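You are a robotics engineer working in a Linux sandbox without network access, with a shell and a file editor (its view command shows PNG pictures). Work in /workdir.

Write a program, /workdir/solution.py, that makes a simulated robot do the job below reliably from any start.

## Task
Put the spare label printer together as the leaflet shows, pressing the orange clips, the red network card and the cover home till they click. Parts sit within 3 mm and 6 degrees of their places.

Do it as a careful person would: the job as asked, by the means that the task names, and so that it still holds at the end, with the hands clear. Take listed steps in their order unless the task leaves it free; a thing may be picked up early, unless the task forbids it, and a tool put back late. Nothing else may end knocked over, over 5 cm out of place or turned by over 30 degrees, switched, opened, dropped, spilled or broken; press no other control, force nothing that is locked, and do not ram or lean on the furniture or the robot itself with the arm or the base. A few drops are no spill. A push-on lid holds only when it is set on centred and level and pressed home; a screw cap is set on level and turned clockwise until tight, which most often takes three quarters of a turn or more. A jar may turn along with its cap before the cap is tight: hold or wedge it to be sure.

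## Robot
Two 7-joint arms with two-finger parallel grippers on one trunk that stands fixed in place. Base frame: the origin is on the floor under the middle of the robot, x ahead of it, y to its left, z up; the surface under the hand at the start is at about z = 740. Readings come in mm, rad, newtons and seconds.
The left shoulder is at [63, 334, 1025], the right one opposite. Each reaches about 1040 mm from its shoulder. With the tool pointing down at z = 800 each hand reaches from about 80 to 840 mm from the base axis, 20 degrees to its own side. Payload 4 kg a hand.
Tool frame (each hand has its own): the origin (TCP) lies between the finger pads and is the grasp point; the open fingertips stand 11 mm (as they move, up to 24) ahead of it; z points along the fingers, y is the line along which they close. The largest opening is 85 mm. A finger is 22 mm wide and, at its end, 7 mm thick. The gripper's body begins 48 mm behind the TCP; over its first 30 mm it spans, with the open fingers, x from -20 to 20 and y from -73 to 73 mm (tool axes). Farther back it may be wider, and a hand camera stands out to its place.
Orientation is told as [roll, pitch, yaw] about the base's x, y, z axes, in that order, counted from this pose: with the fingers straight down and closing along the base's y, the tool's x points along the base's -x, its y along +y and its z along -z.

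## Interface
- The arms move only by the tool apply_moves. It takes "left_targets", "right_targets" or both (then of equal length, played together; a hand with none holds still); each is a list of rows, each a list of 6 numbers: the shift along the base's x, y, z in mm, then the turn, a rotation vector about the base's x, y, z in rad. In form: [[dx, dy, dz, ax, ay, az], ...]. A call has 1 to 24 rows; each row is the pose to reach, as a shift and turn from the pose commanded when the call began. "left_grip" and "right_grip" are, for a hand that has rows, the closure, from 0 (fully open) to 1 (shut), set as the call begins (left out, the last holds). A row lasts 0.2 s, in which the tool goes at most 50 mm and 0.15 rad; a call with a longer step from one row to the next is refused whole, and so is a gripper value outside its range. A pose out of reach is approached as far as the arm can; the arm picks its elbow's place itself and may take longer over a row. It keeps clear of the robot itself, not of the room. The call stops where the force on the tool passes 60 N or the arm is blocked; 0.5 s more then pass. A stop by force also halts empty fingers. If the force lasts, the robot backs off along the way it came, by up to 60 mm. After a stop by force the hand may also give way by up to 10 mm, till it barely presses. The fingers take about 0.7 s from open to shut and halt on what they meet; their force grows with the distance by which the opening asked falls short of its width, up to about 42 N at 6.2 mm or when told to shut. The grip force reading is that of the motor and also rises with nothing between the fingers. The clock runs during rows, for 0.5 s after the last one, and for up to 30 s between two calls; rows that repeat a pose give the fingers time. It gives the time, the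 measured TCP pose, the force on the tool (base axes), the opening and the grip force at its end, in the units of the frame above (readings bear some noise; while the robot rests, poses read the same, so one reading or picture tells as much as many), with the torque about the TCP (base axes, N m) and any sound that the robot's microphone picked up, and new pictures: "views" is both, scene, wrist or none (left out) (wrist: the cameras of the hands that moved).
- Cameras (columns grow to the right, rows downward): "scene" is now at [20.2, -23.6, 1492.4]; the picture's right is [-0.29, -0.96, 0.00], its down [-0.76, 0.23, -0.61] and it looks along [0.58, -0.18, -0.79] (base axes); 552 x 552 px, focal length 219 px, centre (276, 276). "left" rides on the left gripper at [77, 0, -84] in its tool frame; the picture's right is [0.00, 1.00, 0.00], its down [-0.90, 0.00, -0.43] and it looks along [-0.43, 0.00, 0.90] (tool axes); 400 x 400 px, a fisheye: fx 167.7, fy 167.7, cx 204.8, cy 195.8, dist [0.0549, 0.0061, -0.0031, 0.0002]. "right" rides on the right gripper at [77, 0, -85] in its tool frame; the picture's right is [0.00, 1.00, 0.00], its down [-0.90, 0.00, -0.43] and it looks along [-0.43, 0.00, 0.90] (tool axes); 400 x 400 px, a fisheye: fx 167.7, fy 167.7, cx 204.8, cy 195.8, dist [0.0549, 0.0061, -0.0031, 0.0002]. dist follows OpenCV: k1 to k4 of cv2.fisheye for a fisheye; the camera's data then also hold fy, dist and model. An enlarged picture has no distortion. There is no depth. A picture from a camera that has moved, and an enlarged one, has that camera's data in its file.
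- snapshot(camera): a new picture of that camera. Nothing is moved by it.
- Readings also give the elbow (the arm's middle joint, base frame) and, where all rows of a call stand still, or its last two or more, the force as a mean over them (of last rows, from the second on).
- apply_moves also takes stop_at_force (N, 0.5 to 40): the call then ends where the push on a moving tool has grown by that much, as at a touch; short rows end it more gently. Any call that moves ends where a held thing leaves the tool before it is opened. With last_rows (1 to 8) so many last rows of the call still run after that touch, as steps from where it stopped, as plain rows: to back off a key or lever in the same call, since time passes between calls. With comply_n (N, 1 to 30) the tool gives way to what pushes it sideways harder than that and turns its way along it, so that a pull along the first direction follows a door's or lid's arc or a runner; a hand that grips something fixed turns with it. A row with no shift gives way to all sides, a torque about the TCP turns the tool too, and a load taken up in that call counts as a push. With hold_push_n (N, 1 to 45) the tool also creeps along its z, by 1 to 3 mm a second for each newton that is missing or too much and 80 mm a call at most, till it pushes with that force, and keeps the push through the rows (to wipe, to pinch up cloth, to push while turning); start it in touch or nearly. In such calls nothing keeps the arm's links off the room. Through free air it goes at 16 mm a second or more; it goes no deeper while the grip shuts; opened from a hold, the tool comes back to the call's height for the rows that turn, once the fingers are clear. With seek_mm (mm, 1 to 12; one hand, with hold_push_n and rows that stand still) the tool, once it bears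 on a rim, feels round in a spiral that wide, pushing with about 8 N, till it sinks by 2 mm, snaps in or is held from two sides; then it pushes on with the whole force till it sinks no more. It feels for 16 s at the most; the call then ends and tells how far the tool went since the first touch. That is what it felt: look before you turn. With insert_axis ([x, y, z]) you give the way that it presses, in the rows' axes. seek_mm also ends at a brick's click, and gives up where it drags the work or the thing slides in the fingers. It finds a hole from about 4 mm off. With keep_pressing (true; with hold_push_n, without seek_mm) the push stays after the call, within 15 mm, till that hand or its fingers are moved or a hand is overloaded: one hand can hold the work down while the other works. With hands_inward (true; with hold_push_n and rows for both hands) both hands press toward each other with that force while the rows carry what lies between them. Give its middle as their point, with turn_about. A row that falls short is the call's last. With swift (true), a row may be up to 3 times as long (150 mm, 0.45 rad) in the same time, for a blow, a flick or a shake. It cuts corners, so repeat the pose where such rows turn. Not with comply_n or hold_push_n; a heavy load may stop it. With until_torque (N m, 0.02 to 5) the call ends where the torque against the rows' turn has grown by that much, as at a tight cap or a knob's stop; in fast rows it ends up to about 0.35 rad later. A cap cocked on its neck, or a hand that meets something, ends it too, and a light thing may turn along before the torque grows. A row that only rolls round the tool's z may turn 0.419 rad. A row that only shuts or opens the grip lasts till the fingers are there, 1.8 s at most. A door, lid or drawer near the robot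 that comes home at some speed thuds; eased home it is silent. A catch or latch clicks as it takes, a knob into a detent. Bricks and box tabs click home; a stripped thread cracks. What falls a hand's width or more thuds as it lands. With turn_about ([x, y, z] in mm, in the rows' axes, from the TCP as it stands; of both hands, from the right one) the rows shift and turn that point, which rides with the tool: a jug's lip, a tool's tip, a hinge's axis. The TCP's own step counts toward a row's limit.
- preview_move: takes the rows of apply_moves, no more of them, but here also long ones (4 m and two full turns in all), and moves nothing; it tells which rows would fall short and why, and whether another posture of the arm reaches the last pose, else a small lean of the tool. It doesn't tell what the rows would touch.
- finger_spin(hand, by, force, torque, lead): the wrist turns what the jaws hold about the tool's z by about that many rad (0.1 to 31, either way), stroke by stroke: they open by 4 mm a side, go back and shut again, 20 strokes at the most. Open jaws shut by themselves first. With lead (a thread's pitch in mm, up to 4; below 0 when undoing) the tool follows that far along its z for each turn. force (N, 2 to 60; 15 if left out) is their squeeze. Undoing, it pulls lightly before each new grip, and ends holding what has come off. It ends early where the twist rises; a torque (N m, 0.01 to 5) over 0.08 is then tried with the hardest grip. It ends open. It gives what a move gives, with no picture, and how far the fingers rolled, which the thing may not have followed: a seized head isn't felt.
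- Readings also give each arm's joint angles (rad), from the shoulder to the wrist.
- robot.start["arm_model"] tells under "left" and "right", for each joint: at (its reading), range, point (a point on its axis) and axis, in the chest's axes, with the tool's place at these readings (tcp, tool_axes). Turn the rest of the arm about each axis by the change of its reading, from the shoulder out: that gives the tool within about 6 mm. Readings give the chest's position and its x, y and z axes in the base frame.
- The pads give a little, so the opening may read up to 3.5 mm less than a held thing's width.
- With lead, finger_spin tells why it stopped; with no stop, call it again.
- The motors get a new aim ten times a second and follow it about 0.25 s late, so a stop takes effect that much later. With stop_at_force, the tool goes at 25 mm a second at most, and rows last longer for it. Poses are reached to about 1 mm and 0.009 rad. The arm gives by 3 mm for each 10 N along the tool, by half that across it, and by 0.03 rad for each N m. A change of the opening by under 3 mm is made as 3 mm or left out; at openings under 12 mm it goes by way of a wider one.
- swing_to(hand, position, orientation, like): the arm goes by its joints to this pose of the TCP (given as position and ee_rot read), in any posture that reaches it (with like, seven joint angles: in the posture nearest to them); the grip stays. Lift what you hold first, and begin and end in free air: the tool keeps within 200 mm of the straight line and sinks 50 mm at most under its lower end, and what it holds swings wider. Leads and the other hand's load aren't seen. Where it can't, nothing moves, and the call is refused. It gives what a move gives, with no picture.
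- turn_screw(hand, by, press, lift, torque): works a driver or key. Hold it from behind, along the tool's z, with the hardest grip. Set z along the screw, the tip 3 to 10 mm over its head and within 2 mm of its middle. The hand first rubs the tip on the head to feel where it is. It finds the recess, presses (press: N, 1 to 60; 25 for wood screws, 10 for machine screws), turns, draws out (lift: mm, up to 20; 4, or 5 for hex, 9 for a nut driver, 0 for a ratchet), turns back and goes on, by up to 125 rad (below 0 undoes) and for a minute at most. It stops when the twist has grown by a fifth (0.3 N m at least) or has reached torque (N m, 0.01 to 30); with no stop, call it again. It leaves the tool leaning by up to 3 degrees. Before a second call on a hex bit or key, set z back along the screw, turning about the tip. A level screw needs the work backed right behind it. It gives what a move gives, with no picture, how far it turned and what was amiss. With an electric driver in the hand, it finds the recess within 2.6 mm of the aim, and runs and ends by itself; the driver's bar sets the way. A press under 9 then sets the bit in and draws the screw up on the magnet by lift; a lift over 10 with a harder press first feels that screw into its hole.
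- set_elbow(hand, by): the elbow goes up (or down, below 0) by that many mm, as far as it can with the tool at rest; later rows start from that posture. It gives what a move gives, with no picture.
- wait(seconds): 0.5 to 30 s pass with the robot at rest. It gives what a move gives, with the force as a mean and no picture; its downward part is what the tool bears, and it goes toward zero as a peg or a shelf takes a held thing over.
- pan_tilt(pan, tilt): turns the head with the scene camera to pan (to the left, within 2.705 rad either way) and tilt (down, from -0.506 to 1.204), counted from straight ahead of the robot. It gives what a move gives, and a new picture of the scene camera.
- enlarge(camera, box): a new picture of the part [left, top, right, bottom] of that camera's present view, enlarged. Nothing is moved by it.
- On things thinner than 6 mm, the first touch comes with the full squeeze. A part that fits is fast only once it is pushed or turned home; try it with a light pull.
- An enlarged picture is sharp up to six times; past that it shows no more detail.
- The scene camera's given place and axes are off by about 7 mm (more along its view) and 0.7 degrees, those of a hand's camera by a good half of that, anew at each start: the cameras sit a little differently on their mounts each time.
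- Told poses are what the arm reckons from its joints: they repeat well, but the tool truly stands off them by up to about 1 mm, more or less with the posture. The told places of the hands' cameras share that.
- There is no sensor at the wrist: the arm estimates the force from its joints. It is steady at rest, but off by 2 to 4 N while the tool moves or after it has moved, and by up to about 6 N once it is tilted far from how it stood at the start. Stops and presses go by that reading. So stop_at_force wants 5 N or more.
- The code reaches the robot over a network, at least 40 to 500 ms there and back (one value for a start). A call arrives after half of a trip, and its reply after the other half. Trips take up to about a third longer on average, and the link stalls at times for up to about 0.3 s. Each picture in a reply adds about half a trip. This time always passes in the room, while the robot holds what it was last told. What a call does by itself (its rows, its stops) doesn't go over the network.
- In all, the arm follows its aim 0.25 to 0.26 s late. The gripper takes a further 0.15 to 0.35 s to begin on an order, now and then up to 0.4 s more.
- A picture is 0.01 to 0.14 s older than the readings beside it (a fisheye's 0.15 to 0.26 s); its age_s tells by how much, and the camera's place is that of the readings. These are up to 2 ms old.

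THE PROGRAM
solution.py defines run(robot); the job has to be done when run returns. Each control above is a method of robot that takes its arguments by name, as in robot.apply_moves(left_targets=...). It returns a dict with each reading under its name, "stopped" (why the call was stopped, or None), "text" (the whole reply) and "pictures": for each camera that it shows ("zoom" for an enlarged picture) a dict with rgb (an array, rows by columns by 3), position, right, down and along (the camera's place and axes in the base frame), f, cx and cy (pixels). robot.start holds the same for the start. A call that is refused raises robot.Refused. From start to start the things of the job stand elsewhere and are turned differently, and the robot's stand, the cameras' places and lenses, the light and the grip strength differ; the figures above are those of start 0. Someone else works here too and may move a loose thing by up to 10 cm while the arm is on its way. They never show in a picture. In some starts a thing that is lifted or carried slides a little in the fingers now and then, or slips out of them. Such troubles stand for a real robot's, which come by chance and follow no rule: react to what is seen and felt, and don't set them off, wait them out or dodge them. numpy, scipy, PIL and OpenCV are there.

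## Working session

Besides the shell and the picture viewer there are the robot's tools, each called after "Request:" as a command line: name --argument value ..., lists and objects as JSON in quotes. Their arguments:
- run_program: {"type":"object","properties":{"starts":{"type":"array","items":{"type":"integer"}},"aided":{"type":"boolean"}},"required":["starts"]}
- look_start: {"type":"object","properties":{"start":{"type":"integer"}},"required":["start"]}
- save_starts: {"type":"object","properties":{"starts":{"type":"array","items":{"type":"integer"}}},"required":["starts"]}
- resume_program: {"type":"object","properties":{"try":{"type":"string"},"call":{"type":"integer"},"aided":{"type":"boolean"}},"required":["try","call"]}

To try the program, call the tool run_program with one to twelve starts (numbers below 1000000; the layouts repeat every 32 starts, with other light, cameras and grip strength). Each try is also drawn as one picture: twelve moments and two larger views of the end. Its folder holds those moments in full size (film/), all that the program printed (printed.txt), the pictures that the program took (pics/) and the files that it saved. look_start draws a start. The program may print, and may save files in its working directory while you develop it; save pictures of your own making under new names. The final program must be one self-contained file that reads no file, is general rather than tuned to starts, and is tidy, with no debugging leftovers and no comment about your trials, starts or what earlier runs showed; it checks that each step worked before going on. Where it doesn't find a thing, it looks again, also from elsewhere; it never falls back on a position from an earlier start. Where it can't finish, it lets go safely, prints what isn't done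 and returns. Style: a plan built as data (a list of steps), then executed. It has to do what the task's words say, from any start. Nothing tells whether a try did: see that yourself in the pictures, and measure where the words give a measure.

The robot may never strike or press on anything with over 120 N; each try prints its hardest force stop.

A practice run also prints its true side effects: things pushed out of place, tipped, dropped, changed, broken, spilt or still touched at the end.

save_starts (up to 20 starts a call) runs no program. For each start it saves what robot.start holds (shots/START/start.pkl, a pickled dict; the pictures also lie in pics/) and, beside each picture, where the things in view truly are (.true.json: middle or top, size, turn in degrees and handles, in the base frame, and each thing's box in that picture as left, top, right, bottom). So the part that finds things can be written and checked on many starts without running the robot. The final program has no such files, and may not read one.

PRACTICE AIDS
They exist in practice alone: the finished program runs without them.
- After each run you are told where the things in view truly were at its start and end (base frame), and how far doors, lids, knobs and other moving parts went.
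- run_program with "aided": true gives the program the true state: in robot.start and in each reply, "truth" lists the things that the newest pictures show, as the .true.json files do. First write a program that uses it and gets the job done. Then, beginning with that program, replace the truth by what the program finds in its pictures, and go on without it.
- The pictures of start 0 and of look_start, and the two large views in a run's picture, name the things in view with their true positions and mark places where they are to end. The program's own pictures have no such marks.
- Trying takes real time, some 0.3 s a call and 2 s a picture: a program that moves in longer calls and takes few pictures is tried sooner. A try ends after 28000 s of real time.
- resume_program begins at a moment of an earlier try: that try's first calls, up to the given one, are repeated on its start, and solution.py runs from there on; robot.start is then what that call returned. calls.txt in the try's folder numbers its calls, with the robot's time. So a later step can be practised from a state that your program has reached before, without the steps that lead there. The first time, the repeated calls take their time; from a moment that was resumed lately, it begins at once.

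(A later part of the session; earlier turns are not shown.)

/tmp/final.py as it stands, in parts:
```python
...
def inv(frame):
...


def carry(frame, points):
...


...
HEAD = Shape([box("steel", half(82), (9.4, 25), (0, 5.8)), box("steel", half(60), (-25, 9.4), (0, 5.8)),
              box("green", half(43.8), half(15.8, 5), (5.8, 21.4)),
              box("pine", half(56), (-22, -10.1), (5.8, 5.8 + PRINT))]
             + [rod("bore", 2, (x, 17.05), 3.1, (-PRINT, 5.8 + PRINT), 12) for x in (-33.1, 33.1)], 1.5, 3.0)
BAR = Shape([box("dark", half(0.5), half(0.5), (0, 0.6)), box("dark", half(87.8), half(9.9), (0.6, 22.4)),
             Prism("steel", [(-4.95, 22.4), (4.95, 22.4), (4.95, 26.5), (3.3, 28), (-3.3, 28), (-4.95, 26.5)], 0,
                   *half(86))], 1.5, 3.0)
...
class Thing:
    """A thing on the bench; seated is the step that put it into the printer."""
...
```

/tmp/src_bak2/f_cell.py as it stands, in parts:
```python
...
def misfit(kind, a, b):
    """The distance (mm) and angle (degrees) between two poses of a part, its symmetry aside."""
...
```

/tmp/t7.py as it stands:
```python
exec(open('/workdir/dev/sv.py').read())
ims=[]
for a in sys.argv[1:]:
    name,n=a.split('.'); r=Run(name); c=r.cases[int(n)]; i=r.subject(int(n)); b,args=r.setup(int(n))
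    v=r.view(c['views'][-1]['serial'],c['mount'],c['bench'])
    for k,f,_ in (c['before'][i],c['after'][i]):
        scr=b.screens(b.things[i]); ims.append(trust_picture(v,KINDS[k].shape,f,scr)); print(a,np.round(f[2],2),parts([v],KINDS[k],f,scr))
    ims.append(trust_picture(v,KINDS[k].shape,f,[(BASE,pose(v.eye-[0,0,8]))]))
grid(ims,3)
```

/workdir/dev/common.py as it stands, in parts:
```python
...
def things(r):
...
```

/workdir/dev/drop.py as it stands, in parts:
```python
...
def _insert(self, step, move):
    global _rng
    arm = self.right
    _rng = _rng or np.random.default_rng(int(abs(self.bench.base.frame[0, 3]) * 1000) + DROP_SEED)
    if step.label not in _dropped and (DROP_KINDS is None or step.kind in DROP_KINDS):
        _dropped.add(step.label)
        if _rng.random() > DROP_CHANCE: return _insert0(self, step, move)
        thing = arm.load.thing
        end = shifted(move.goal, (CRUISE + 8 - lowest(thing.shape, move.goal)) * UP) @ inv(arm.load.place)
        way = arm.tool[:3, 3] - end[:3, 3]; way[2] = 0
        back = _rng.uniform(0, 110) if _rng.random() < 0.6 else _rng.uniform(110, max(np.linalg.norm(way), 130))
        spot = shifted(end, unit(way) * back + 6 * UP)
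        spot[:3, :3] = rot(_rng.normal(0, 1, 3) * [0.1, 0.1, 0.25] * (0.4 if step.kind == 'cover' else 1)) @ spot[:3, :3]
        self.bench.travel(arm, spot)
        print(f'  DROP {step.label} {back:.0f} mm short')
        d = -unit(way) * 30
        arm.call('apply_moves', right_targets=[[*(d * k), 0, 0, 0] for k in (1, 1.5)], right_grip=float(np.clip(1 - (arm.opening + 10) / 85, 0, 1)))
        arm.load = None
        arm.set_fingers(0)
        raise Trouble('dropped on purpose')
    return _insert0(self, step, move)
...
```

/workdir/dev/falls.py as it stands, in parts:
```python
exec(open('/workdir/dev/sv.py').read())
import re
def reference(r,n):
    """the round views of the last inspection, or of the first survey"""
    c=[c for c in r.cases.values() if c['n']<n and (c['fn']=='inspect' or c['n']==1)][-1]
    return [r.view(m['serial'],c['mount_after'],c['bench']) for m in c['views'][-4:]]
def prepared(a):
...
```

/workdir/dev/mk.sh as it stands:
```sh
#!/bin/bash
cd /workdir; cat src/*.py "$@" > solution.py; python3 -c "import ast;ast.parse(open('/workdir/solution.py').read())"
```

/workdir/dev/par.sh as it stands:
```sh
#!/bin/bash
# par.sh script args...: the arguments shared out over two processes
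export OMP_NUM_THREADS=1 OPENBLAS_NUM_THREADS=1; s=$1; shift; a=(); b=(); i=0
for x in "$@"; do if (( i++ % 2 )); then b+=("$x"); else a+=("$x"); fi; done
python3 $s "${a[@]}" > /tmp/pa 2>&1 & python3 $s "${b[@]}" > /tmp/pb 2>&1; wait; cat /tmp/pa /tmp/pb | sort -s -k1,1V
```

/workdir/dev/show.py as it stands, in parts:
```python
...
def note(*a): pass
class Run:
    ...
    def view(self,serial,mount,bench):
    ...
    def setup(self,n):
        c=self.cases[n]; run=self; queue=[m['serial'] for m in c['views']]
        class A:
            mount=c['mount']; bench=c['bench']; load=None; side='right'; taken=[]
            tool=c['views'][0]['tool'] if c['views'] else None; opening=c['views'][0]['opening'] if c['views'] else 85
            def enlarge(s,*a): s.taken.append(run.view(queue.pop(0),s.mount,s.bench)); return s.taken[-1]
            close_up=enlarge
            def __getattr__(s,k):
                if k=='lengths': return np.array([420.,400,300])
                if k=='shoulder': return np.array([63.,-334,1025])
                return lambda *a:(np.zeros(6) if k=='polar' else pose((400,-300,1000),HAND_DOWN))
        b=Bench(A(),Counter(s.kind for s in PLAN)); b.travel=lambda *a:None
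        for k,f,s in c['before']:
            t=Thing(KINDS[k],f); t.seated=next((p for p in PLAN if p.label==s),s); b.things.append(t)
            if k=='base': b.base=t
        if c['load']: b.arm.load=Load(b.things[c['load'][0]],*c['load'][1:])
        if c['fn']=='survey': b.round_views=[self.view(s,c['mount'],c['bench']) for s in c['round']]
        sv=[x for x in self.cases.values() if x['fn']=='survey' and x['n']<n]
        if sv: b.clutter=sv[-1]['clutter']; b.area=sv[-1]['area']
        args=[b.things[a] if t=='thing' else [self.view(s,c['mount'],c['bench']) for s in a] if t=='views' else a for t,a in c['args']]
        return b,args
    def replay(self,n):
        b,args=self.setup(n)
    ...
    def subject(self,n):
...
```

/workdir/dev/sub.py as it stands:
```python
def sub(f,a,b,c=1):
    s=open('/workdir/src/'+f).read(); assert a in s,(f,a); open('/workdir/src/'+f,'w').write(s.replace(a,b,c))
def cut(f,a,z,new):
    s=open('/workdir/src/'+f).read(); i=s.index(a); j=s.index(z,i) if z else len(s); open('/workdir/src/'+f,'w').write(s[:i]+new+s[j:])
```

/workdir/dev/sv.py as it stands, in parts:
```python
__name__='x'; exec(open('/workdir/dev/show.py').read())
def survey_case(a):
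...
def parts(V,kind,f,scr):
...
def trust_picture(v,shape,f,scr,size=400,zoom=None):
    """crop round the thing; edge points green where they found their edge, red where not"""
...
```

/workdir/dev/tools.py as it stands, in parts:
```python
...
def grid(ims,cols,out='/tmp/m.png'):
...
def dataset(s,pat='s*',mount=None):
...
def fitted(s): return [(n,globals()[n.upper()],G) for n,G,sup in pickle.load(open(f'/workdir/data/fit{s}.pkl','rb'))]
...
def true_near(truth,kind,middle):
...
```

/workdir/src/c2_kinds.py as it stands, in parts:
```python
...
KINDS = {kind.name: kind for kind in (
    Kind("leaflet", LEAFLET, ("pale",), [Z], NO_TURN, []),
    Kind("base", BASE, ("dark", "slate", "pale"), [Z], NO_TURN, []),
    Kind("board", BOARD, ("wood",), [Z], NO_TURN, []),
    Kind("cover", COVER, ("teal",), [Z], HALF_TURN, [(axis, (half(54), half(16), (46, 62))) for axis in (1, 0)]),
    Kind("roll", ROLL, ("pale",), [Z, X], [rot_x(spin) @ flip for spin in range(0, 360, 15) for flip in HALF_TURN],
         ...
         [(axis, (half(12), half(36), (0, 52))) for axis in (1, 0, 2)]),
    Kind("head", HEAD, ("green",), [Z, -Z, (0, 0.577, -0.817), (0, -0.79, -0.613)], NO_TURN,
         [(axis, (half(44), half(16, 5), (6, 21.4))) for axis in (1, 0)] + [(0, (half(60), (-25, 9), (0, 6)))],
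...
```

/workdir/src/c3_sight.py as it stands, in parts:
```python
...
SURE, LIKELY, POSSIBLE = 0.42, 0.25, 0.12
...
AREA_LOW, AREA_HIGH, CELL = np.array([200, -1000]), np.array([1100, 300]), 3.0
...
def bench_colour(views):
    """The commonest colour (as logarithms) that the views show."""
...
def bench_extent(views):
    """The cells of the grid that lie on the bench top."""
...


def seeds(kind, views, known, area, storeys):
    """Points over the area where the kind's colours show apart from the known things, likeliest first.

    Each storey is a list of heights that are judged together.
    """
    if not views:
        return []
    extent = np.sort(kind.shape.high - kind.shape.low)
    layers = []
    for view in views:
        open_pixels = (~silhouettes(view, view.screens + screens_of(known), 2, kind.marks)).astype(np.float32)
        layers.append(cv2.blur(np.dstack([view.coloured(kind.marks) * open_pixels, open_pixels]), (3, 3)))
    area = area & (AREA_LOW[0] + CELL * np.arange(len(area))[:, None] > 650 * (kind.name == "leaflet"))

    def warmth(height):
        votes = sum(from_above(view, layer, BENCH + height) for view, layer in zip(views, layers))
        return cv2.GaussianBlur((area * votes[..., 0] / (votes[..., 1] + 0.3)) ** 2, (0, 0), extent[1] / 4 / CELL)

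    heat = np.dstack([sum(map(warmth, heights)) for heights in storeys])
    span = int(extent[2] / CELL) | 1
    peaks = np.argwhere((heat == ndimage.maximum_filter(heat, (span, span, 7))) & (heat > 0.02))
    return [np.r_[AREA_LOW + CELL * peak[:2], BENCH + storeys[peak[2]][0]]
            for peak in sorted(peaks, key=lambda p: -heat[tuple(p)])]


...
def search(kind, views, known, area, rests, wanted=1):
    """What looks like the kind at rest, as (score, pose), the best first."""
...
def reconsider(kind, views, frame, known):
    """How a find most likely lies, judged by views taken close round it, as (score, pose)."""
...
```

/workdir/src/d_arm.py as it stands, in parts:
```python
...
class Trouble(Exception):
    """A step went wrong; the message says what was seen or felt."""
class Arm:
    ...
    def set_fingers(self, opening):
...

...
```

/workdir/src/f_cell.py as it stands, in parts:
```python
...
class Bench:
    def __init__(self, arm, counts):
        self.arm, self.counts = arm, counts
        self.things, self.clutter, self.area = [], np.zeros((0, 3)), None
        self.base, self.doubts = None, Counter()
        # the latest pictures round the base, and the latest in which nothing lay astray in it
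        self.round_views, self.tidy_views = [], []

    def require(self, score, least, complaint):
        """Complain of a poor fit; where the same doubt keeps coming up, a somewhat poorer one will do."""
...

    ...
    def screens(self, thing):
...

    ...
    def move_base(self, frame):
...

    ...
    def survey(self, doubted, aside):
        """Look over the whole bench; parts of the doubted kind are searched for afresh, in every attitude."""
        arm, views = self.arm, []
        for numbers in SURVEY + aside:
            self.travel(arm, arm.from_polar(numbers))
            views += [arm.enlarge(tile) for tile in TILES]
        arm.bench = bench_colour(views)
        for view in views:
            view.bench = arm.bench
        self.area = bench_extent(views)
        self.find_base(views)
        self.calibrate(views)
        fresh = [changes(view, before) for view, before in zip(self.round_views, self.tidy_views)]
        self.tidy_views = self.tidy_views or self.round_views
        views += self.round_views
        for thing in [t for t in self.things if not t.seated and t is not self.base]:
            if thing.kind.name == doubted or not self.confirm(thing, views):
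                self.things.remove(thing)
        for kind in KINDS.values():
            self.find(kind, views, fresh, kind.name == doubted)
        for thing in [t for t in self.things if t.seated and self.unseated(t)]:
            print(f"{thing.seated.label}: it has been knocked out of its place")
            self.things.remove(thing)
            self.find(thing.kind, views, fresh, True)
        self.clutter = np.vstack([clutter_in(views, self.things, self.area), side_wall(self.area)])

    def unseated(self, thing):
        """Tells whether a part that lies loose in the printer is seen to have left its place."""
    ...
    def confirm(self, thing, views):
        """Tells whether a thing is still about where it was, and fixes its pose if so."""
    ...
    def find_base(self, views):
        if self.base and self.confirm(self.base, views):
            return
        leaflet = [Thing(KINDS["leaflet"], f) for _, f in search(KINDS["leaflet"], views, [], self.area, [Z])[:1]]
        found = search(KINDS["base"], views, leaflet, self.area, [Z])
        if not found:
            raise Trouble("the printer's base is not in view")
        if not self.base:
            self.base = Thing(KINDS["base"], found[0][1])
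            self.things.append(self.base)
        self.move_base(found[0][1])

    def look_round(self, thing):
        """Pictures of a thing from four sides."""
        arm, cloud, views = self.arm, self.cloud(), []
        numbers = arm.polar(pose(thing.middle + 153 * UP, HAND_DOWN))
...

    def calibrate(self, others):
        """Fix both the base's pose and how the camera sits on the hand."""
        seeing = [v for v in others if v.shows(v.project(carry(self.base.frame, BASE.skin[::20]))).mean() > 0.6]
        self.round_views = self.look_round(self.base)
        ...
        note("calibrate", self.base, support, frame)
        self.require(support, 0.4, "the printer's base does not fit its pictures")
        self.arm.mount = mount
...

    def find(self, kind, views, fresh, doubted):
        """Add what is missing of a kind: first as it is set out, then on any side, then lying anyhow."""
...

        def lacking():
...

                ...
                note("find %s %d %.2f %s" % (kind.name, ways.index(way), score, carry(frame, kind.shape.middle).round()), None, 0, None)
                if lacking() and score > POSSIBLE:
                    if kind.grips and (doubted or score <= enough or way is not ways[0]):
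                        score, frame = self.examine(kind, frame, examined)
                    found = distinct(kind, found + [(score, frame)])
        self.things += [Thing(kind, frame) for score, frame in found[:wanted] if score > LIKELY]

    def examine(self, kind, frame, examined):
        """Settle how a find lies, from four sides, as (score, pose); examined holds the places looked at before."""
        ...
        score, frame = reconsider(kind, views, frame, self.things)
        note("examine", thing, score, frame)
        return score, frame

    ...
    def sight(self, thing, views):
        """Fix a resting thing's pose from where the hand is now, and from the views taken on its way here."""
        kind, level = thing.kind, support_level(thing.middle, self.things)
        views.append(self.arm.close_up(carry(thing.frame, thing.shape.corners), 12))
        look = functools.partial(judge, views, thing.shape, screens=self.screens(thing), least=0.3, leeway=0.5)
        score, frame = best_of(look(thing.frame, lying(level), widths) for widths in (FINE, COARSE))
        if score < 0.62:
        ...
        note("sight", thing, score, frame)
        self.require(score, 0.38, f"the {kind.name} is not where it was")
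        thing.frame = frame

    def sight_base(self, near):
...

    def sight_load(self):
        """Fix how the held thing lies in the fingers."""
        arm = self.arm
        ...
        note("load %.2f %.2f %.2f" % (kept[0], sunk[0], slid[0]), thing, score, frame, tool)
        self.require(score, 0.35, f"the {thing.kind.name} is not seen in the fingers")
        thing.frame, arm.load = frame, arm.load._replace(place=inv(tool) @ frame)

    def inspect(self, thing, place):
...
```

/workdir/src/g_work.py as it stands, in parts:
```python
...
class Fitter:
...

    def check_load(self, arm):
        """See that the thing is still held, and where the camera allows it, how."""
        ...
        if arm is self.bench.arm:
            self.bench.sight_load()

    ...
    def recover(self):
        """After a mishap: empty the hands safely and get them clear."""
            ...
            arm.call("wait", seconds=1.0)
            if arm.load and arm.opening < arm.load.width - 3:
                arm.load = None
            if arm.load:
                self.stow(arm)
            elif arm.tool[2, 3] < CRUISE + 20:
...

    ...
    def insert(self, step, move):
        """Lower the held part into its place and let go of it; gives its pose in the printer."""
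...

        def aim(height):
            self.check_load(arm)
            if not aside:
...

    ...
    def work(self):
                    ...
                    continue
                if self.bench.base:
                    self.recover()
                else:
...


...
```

View /tmp/m.png

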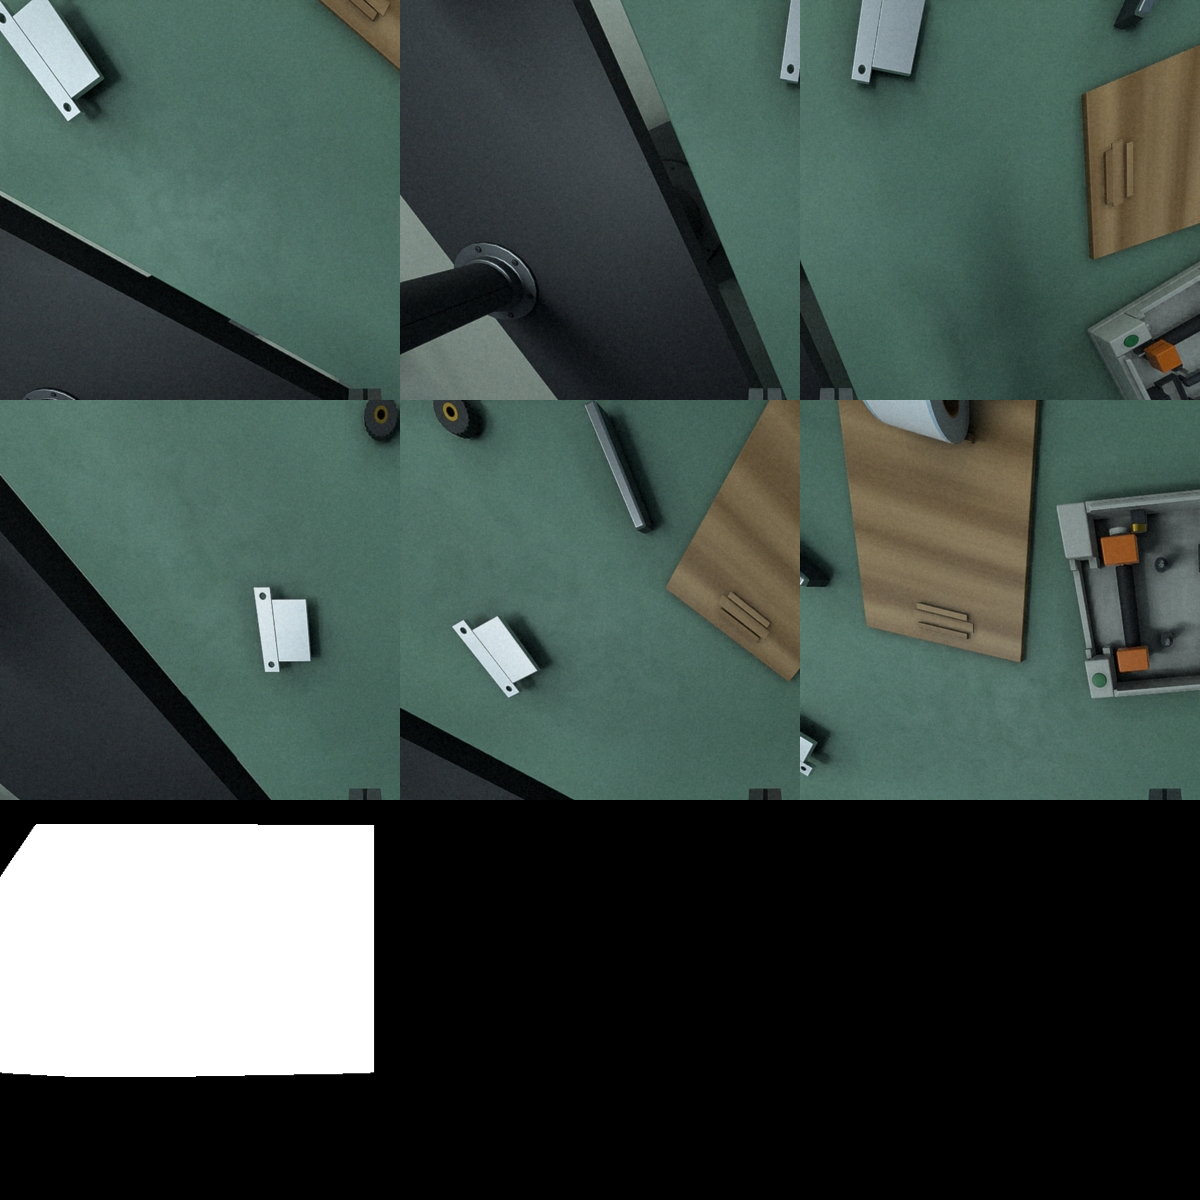

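```bash
cd /workdir; export OMP_NUM_THREADS=1 OPENBLAS_NUM_THREADS=1; sed -i 's/Kind("head", HEAD, ("green",),/Kind("head", HEAD, ("green", "pale", "slate"),/' src/c2_kinds.py; dev/mk.sh; python3 dev/falls.py 027_start38.34.head; grep -n "peel bar via" -A7 runs/027_start37/log.txt | sed -n 8,30p | cut -c1-110; cat >> /tmp/t7.py <<'E'
E
python3 - <<'E'
exec(open('/workdir/dev/sv.py').read())
r=Run('027_start37'); ims=[]
for n in (91,95):
    c=r.cases[n]; i=r.subject(n); b,args=r.setup(n); v=r.view(c['views'][-1]['serial'],c['mount'],c['bench']); k,f,_=c['before'][i]; scr=b.screens(b.things[i])
    ims.append(trust_picture(v,BAR,f,scr)); print(parts([v],KINDS[k],f,scr), true_near(v.truth,'bar',carry(f,BAR.middle)))
c=r.cases[94]; f=[f for k,f,_ in c['after'] if k=='bar'][0]
W=[r.view(m['serial'],c['mount_after'],c['bench']) for m in c['views'][32:36]]
for v in W: ims.append(trust_picture(v,BAR,f,[])); print(parts([v],KINDS['bar'],f,[]))
grid(ims,3)
E
```

```text
027_start38.34.head 9s 4 ok [348, 81, 751] e 0.5 tilt 180/180
191-   87 sight bar 0.62 d [0.4, 0.0, 0.0] a [0.0, -0.2, -0.0]
192-   88 sight bar 0.63 d [-0.3, 0.0, -0.1] a [0.0, -0.0, -0.0]
193-   89 load 0.66 0.66 0.70 bar 0.66 d [0.2, 0.1, 0.1] a [0.1, 0.2, -0.2]
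194-   90 load 0.84 0.83 0.85 bar 0.84 d [0.0, -0.0, 0.0] a [-0.1, 0.2, -0.0]
195-   90 down bar 0.00 d [-0.3, -0.1, -0.0] a [-0.0, 0.1, -0.0]
196:peel bar via right 8.3 10.0 (28, 20)
197-   91 sight bar 0.23 d [-0.0, -0.5, 0.5] a [0.5, -0.0, 0.0]
198-peel bar: the bar is not where it was
199-   92 calibrate base 0.53 d [0.1, 0.1, -0.0] a [0.0, 0.0, -0.0]
200-      find bar 0 0.16 [ 195. -438.  754.]
201-   92 examine bar 0.07 d [0.8, 0.3, -1.4] a [-4.1, 1.0, -1.8]
202-      find bar 0 0.10 [ 192. -252.  754.]
203-      find bar 1 0.40 [ 439. -611.  784.]
--
226:peel bar via right 8.2 10.0 (28, 20)
227-   95 sight bar 0.19 d [0.0, 0.6, -0.4] a [0.3, 0.0, -0.0]
228-peel bar: the bar is not where it was
229-   96 calibrate base 0.53 d [-0.0, 0.0, -0.0] a [0.0, 0.0, 0.1]
230-      find bar 0 0.14 [ 195. -431.  754.]
231-   96 examine bar 0.06 d [0.5, 0.0, 1.6] a [-6.7, -0.0, -1.7]
232-      find bar 0 0.09 [ 197. -629.  754.]
233-      find bar 1 0.40 [ 439. -611.  784.]
sup 0.40 like 0.15 apart 0.86 {'name': 'peel bar', 'centre': [440.0, -610.0, 784.0], 'size': [88.0, 10.0, 28.0], 'yaw': 167.0, 'tilt': 90, 'foot_top_z': [740.0, 828.0]}
sup 0.31 like 0.17 apart 0.88 {'name': 'peel bar', 'centre': [440.0, -610.0, 784.0], 'size': [88.0, 10.0, 28.0], 'yaw': 167.0, 'tilt': 90, 'foot_top_z': [740.0, 828.0]}
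sup 0.46 like 0.84 apart 0.83
sup 0.55 like 0.80 apart 0.83
sup 0.44 like 0.87 apart 0.83
sup 0.48 like 0.83 apart 0.95
```

View /tmp/m.png

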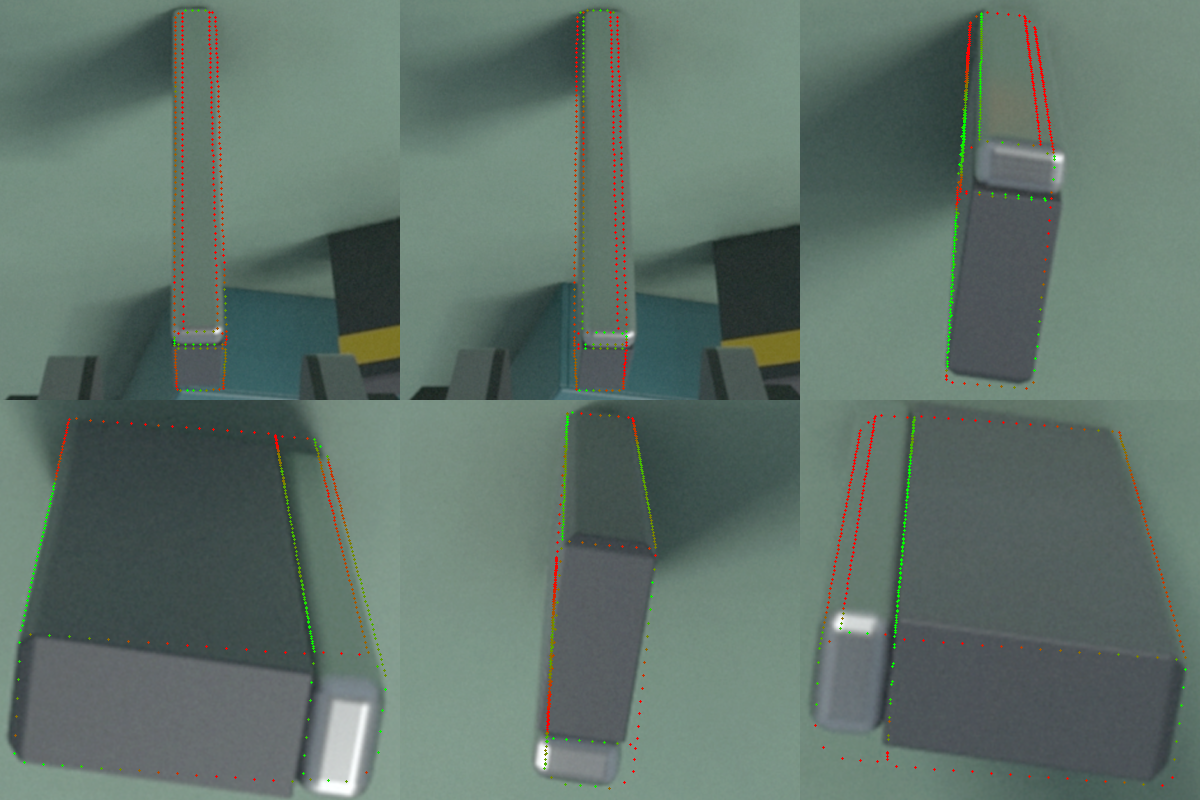

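```bash
cd /workdir; export OMP_NUM_THREADS=1 OPENBLAS_NUM_THREADS=1
python3 - <<'E'
import sys; sys.path.insert(0,'dev')
from sub import *
cut('f_cell.py','''        self.find_base(views)
''','''        fresh = ''','''        self.find_base(views)
        base_in_sight = self.calibrate(views)
''')
sub('f_cell.py','''for t in self.things if t.seated and self.unseated(t)]:''','''for t in self.things if t.seated and base_in_sight and self.unseated(t)]:''')
cut('f_cell.py','''        found = search(KINDS["base"], views, leaflet''','''    def look_round''','''        score, frame = (search(KINDS["base"], views, leaflet, self.area, [Z]) or [(0, None)])[0]
        note("find base 9 %.2f" % score, None, 0, None)
        if not self.tidy_views:
            self.require(score, POSSIBLE, "the printer's base is not in view")
            self.base = Thing(KINDS["base"], frame)
            self.things = [self.base]
        elif score > LIKELY:
            self.move_base(frame)

''')
cut('f_cell.py','''        """Fix both the base's pose and how''','''        seeing = ''','''        """Fix the base's pose and how the camera sits on the hand; gives False if the base is too much hidden."""
''')
cut('f_cell.py','''        self.require(support, 0.4, "the printer's base does not fit its pictures")''','''    def find(''','''        if not self.tidy_views:
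            self.require(support, 0.4, "the printer's base does not fit its pictures")
        in_sight = support > 0.4 or not self.tidy_views
        if in_sight:
            self.arm.mount = mount
            self.move_base(frame)
        for view in others + self.round_views:
            view.mount = self.arm.mount
        return in_sight

''')
sub('f_cell.py','''        if self.base and self.confirm(self.base, views):
            return
''','''        if self.tidy_views and self.confirm(self.base, views):
            return
''')
sub('f_cell.py','''                if lacking() and score > POSSIBLE:
                    if kind.grips and (doubted or score <= enough or way is not ways[0]):
                        score, frame = self.examine(kind, frame, examined)
''','''                if lacking() and score > POSSIBLE and lies_within(self.area, carry(frame, kind.shape.middle)):
                    if kind.grips and (doubted or score <= enough or way is not ways[0]):
                        score, frame = self.examine(kind, score, frame, examined)
''')
cut('f_cell.py','''    def examine(''','''        note("examine"''','''    def examine(self, kind, score, frame, examined):
        """Settle a find's score and pose from four sides; examined holds the places looked at, with their views."""
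        thing = Thing(kind, frame)
        views = next((views for place, views in examined if np.linalg.norm(place - thing.middle) < 15), None)
        try:
            views = views or self.look_round(thing)
        except Trouble:
            return score, frame
        examined.append((thing.middle, views))
        score, frame = reconsider(kind, views, frame, self.things)
''')
sub('c3_sight.py','''def seeds(kind,''','''def lies_within(area, point):
    cell = ((point[:2] - AREA_LOW) // CELL).astype(int)
    return bool(np.all((cell >= 0) & (cell < area.shape)) and area[tuple(cell)])


def seeds(kind,''')
sub('f_cell.py','''        self.require(score, 0.38, f"the {kind.name} is not where it was")
        thing.frame = frame
''','''        if score > 0.38:
            thing.frame = frame
        elif not any(same is kind and max(misfit(kind, thing.frame, missed)) < 6 for same, missed in self.misses):
            self.misses.append((kind, thing.frame))
            raise Trouble(f"the {kind.name} is not where it was")
''')
sub('f_cell.py','''        """Fix a resting thing's pose from where the hand is now, and from the views taken on its way here."""
''','''        """Fix a resting thing's pose from where the hand is now, and from the views taken on its way here.

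        A poor fit is let pass where the thing was missed before and a survey has found it there again.
        """
''')
sub('f_cell.py','''        self.base, self.doubts = None, Counter()''','''        self.base, self.doubts, self.misses = None, Counter(), []''')
sub('f_cell.py','''    def sight_load(self):
        """Fix how the held thing lies in the fingers."""''','''    def sight_load(self, needed):
        """Fix how the held thing lies in the fingers; a poor fit is a mishap only if the pose is needed."""''')
sub('f_cell.py','''        self.require(score, 0.35, f"the {thing.kind.name} is not seen in the fingers")
        thing.frame, arm.load = frame, arm.load._replace(place=inv(tool) @ frame)
''','''        if needed:
            self.require(score, 0.35, f"the {thing.kind.name} is not seen in the fingers")
        if needed or score > 0.35:
            thing.frame, arm.load = frame, arm.load._replace(place=inv(tool) @ frame)
''')
sub('g_work.py','def check_load(self, arm):','def check_load(self, arm, needed=False):')
sub('g_work.py','self.bench.sight_load()','self.bench.sight_load(needed)')
sub('g_work.py','''        def aim(height):
            self.check_load(arm)''','''        def aim(height):
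            self.check_load(arm, needed=True)''')
sub('g_work.py','''                if self.bench.base:
                    self.recover()''','''                if self.bench.tidy_views:
                    self.recover()''')
s=open('dev/show.py').read()
s=s.replace("        return b,args\n","        if c['fn']=='sight_load' and not args: args=[True]\n        return b,args\n")
open('dev/show.py','w').write(s)
E
dev/mk.sh; sed -n '/def survey/,/def find(/p' src/f_cell.py; grep -h "leaflet\|cover " runs/027_start41/log.txt | head -5; cat dev/det.py
```

```text
    def survey(self, doubted, aside):
        """Look over the whole bench; parts of the doubted kind are searched for afresh, in every attitude."""
        arm, views = self.arm, []
        for numbers in SURVEY + aside:
            self.travel(arm, arm.from_polar(numbers))
            views += [arm.enlarge(tile) for tile in TILES]
        arm.bench = bench_colour(views)
        for view in views:
            view.bench = arm.bench
        self.area = bench_extent(views)
        self.find_base(views)
        base_in_sight = self.calibrate(views)
        fresh = [changes(view, before) for view, before in zip(self.round_views, self.tidy_views)]
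        self.tidy_views = self.tidy_views or self.round_views
        views += self.round_views
        for thing in [t for t in self.things if not t.seated and t is not self.base]:
            if thing.kind.name == doubted or not self.confirm(thing, views):
                self.things.remove(thing)
        for kind in KINDS.values():
            self.find(kind, views, fresh, kind.name == doubted)
        for thing in [t for t in self.things if t.seated and base_in_sight and self.unseated(t)]:
            print(f"{thing.seated.label}: it has been knocked out of its place")
            self.things.remove(thing)
            self.find(thing.kind, views, fresh, True)
        self.clutter = np.vstack([clutter_in(views, self.things, self.area), side_wall(self.area)])

    def unseated(self, thing):
        """Tells whether a part that lies loose in the printer is seen to have left its place."""
        views, screens = self.round_views, self.screens(thing)
        _, seen, whole = coverage(views, thing.shape, thing.frame, screens)
        if thing.seated.catch or seen < 0.4 * whole:
            return False
        score, _ = judge(views, thing.shape, thing.frame, (0.5,) * 6, FINE, screens, 0.2, 0.4)
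        other, frame = judge(views, thing.shape, thing.frame, (3, 3, 5, 5, 5, 3), COARSE, screens, 0.2, 0.4)
        note("audit %.2f" % other, thing, score, frame)
        distance, angle = misfit(thing.kind, frame, thing.frame)
        return score < 0.33 or (other > 1.25 * score and (distance > 2.5 or angle > 5))

    def confirm(self, thing, views):
        """Tells whether a thing is still about where it was, and fixes its pose if so."""
        screens = self.screens(thing)
        chosen = best_views(views, thing.shape, thing.middle, screens, 4)
        score, frame = judge(chosen, thing.shape, thing.frame, ON_BENCH, COARSE, screens) if chosen else (0, None)
        if score > 0.35 and thing is not self.base:
            thing.frame = frame
        return score > 0.35

    def find_base(self, views):
        if self.tidy_views and self.confirm(self.base, views):
            return
        leaflet = [Thing(KINDS["leaflet"], f) for _, f in search(KINDS["leaflet"], views, [], self.area, [Z])[:1]]
        score, frame = (search(KINDS["base"], views, leaflet, self.area, [Z]) or [(0, None)])[0]
        note("find base 9 %.2f" % score, None, 0, None)
        if not self.tidy_views:
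            self.require(score, POSSIBLE, "the printer's base is not in view")
            self.base = Thing(KINDS["base"], frame)
            self.things = [self.base]
        elif score > LIKELY:
            self.move_base(frame)

    def look_round(self, thing):
        """Pictures of a thing from four sides."""
        arm, cloud, views = self.arm, self.cloud(), []
        numbers = arm.polar(pose(thing.middle + 153 * UP, HAND_DOWN))
        for spin in (-135, -45, 45, 135):
            sides = [np.r_[numbers[:5] - [0, inward, 0, 0, 0], spin] for inward in (0, 40, 80, 120)]
            tools = [within_reach(arm, arm.from_polar(side) @ pose(-25 * X)) for side in sides]
            self.travel(arm, max(tools, key=lambda tool: clearance(hand_shape(round(arm.opening)), tool, cloud, 15)))
            views.append(arm.close_up(carry(thing.frame, thing.shape.corners), 4 if thing is self.base else 10))
        return views

    def calibrate(self, others):
        """Fix the base's pose and how the camera sits on the hand; gives False if the base is too much hidden."""
        seeing = [v for v in others if v.shows(v.project(carry(self.base.frame, BASE.skin[::20]))).mean() > 0.6]
        self.round_views = self.look_round(self.base)
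        frame, mount, support = fit_mount(self.round_views + seeing, BASE, self.base.frame, self.arm.mount,
                                          (6, 4, 3, 2, 1.5, 1, 0.7, 0.5, 0.4), self.screens(self.base))
        note("calibrate", self.base, support, frame)
        if not self.tidy_views:
            self.require(support, 0.4, "the printer's base does not fit its pictures")
        in_sight = support > 0.4 or not self.tidy_views
        if in_sight:
            self.arm.mount = mount
            self.move_base(frame)
        for view in others + self.round_views:
            view.mount = self.arm.mount
        return in_sight

    def find(self, kind, views, fresh, doubted):
      find leaflet 0 0.61 [ 921. -320.  873.]
      find cover 0 0.53 [ 619. -585.  771.]
cover direct right 2.1 16.0 (34, 26)
  134 sight cover 0.64 d [-0.3, -0.6, -0.0] a [0.0, 0.0, 0.0]
  135 sight cover 0.60 d [0.0, -0.0, -0.0] a [0.0, 0.0, 0.0]
exec(open('dev/tools.py').read())
def err(kind,F,G):
    if kind.name=='roller': return np.linalg.norm(F[:3,3]-G[:3,3]),np.degrees(np.arccos(np.clip(F[:3,0]@G[:3,0],-1,1)))
    return np.linalg.norm(carry(F,kind.shape.middle)-carry(G,kind.shape.middle)),min(gap(F@pose(rotation=t),G)[1] for t in kind.turns)
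for s in map(int,sys.argv[1:]):
    t0=time.time()
    V=dataset(s,'s*'); b=bench_colour(V)
    for v in V: v.bench=b
    A=bench_extent(V); T=fitted(s); known=[]; line=[]
    for kind in KINDS.values():
        n=2 if kind.name in('clip','guide') else 1; t1=time.time()
        found=search(kind,V,known,A,kind.rests[:1],n)
        for k,(sc,F) in enumerate(found):
            e=min([err(kind,F,G) for m,sh,G in T if m==kind.name]+[(999,0)])
            if k<n and sc>LIKELY: known.append(Thing(kind,F)); line.append(f'{kind.name} {sc:.2f}'+(f' !!{e[0]:.0f}/{e[1]:.0f}' if e[0]>2.5 or e[1]>4 else ''))
            elif k<=n: line[-1]+=f' ({sc:.2f})'
    print(s,round(time.time()-t0),'s',', '.join(line),flush=True)
```

```bash
cd /workdir; export OMP_NUM_THREADS=1 OPENBLAS_NUM_THREADS=1
python3 - <<'E'
import sys; sys.path.insert(0,'dev')
from sub import *
sub('f_cell.py','''        if self.tidy_views and self.confirm(self.base, views):''','''        if self.calibrated and self.confirm(self.base, views):''')
sub('f_cell.py','''        if not self.tidy_views:
            self.require(score, POSSIBLE''','''        if not self.calibrated:
            self.require(score, POSSIBLE''')
sub('f_cell.py','''            self.things = [self.base]''','''            self.things = [self.base, *leaflet]''')
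sub('f_cell.py','''        if not self.tidy_views:
            self.require(support, 0.4, "the printer's base does not fit its pictures")
        in_sight = support > 0.4 or not self.tidy_views
        if in_sight:
            self.arm.mount = mount
''','''        if not self.calibrated:
            self.require(support, 0.4, "the printer's base does not fit its pictures")
        in_sight = support > 0.4 or not self.calibrated
        if in_sight:
            self.arm.mount, self.calibrated = mount, True
''')
sub('f_cell.py','''        self.base, self.doubts, self.misses = None, Counter(), []''','''        self.base, self.calibrated, self.doubts, self.misses = None, False, Counter(), []''')
sub('g_work.py','if self.bench.tidy_views:','if self.bench.calibrated:')
sub('g_work.py','''            if arm.load and arm.opening < arm.load.width - 3:
                arm.load = None
''','''            if arm.load and arm.opening < arm.load.width - 3:
                self.bench.things.remove(arm.load.thing)
                arm.load = None
''')
s=open('dev/drop.py').read()
s=s.replace("        arm.load = None\n        arm.set_fingers(0)\n","        load, arm.load = arm.load, None\n        arm.set_fingers(0); arm.load = load\n")
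open('dev/drop.py','w').write(s)
E
dev/mk.sh; dev/par.sh dev/det.py 0 1 2 3 4 5 6 7 8 9 10 11 12 13 14 15 | sed 's/leaflet [0-9.]*, //; s/board.*head/head/; s/, clip.*battery/ bat/' | cut -c1-120
```

```text
0 18 s base 0.53, head 0.64 bat 0.62 (0.01), bar 0.45
1 18 s base 0.52, head 0.58 bat 0.55, bar 0.45 (0.08)
2 19 s base 0.53, head 0.62 bat 0.60, bar 0.44
3 23 s base 0.47, head 0.39 !!5/8 (0.07) bat 0.50 (0.01), bar 0.45 (0.09)
4 20 s leaflet 0.34 !!37/0, base 0.43, head 0.64 (0.04) bat 0.54 (0.01), bar 0.55 (0.09)
5 28 s base 0.41 (0.09), head 0.52 bat 0.51 (0.01), bar 0.41 (0.08)
6 19 s base 0.55, head 0.68 bat 0.59 (0.01), bar 0.44 (0.07)
7 19 s base 0.50, head 0.57 bat 0.46 (0.03), bar 0.48
8 22 s base 0.59, head 0.37 !!6/10 (0.06) bat 0.58, bar 0.47
9 21 s base 0.48, head 0.64 bat 0.47 (0.02), bar 0.41 (0.09)
10 21 s base 0.48, head 0.66 bat 0.57, bar 0.40 (0.10)
11 25 s base 0.50, head 0.36 !!9/1 (0.06) bat 0.51, bar 0.48
12 24 s base 0.47, head 0.64 bat 0.55 (0.01), bar 0.55 (0.09)
13 21 s base 0.50, head 0.66 bat 0.49 (0.02), bar 0.44 (0.11)
14 22 s base 0.50, head 0.67 bat 0.68 (0.01), bar 0.49 (0.09)
15 19 s base 0.48, head 0.56 bat 0.43, bar 0.42
```

```bash
cd /workdir; export OMP_NUM_THREADS=1 OPENBLAS_NUM_THREADS=1; grep -h "find head" runs/022_start11/log.txt runs/023_start35/log.txt runs/023_start40/log.txt | head -4; cat > /tmp/t11.py <<'E'
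exec(open('/workdir/dev/tools.py').read())
for s in map(int,sys.argv[1:]):
    V=dataset(s,'s*'); b=bench_colour(V)
    for v in V: v.bench=b
    A=bench_extent(V); T=fitted(s); known=[Thing(KINDS[n],G) for n,sh,G in T if n in('leaflet','base','board','cover','roll','guide','card')]
    G=[G for n,sh,G in T if n=='head'][0]
    for marks in (('green',),('green','pale','slate')):
        k=KINDS['head']._replace(marks=marks); sc,F=search(k,V,known,A,[Z])[0]; print(s,marks,round(sc,2),np.round(misfit(k,F,G),1),seeds(k,V,known,A,[[6,18,34]])[0][:2]-carry(G,HEAD.middle)[:2],np.round(G[2],2))
E
dev/par.sh /tmp/t11.py 11 3 8 4
```

```text
      find head [0.63]
      find head [0.31, 0.01]
      find head [0.3, 0.03, 0.0]
      find head [0.01, 0.0]
3 ('green',) 0.39 [4.8 8.5] [ 1.16824919 -0.13039511] [1.5000e-01 1.0000e-02 9.9000e-01 7.4487e+02]
3 ('green', 'pale', 'slate') 0.39 [4.8 8.5] [ 1.16824919 -6.13039511] [1.5000e-01 1.0000e-02 9.9000e-01 7.4487e+02]
4 ('green',) 0.64 [0.2 0.2] [-0.28653425 -0.56153723] [  0.     0.     1.   748.33]
4 ('green', 'pale', 'slate') 0.64 [0.2 0.2] [-0.28653425 -3.56153723] [  0.     0.     1.   748.33]
8 ('green',) 0.37 [6.2 9.5] [ 1.61158239 -0.12958231] [1.600e-01 2.000e-02 9.900e-01 7.463e+02]
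8 ('green', 'pale', 'slate') 0.37 [6.2 9.5] [ 1.61158239 -3.12958231] [1.600e-01 2.000e-02 9.900e-01 7.463e+02]
11 ('green',) 0.36 [8.6 0.7] [ 1.15134979 -0.38024151] [ 0.0000e+00 -1.0000e-02  1.0000e+00  7.4779e+02]
11 ('green', 'pale', 'slate') 0.36 [8.6 0.7] [-1.84865021 -0.38024151] [ 0.0000e+00 -1.0000e-02  1.0000e+00  7.4779e+02]
```

```bash
cd /workdir; sed -i 's/(doubted or score <= enough or way is not ways\[0\])/(doubted or score < SURE or way is not ways[0])/' src/f_cell.py; dev/mk.sh dev/note.py dev/drop.py
```

```text
(no output)
```

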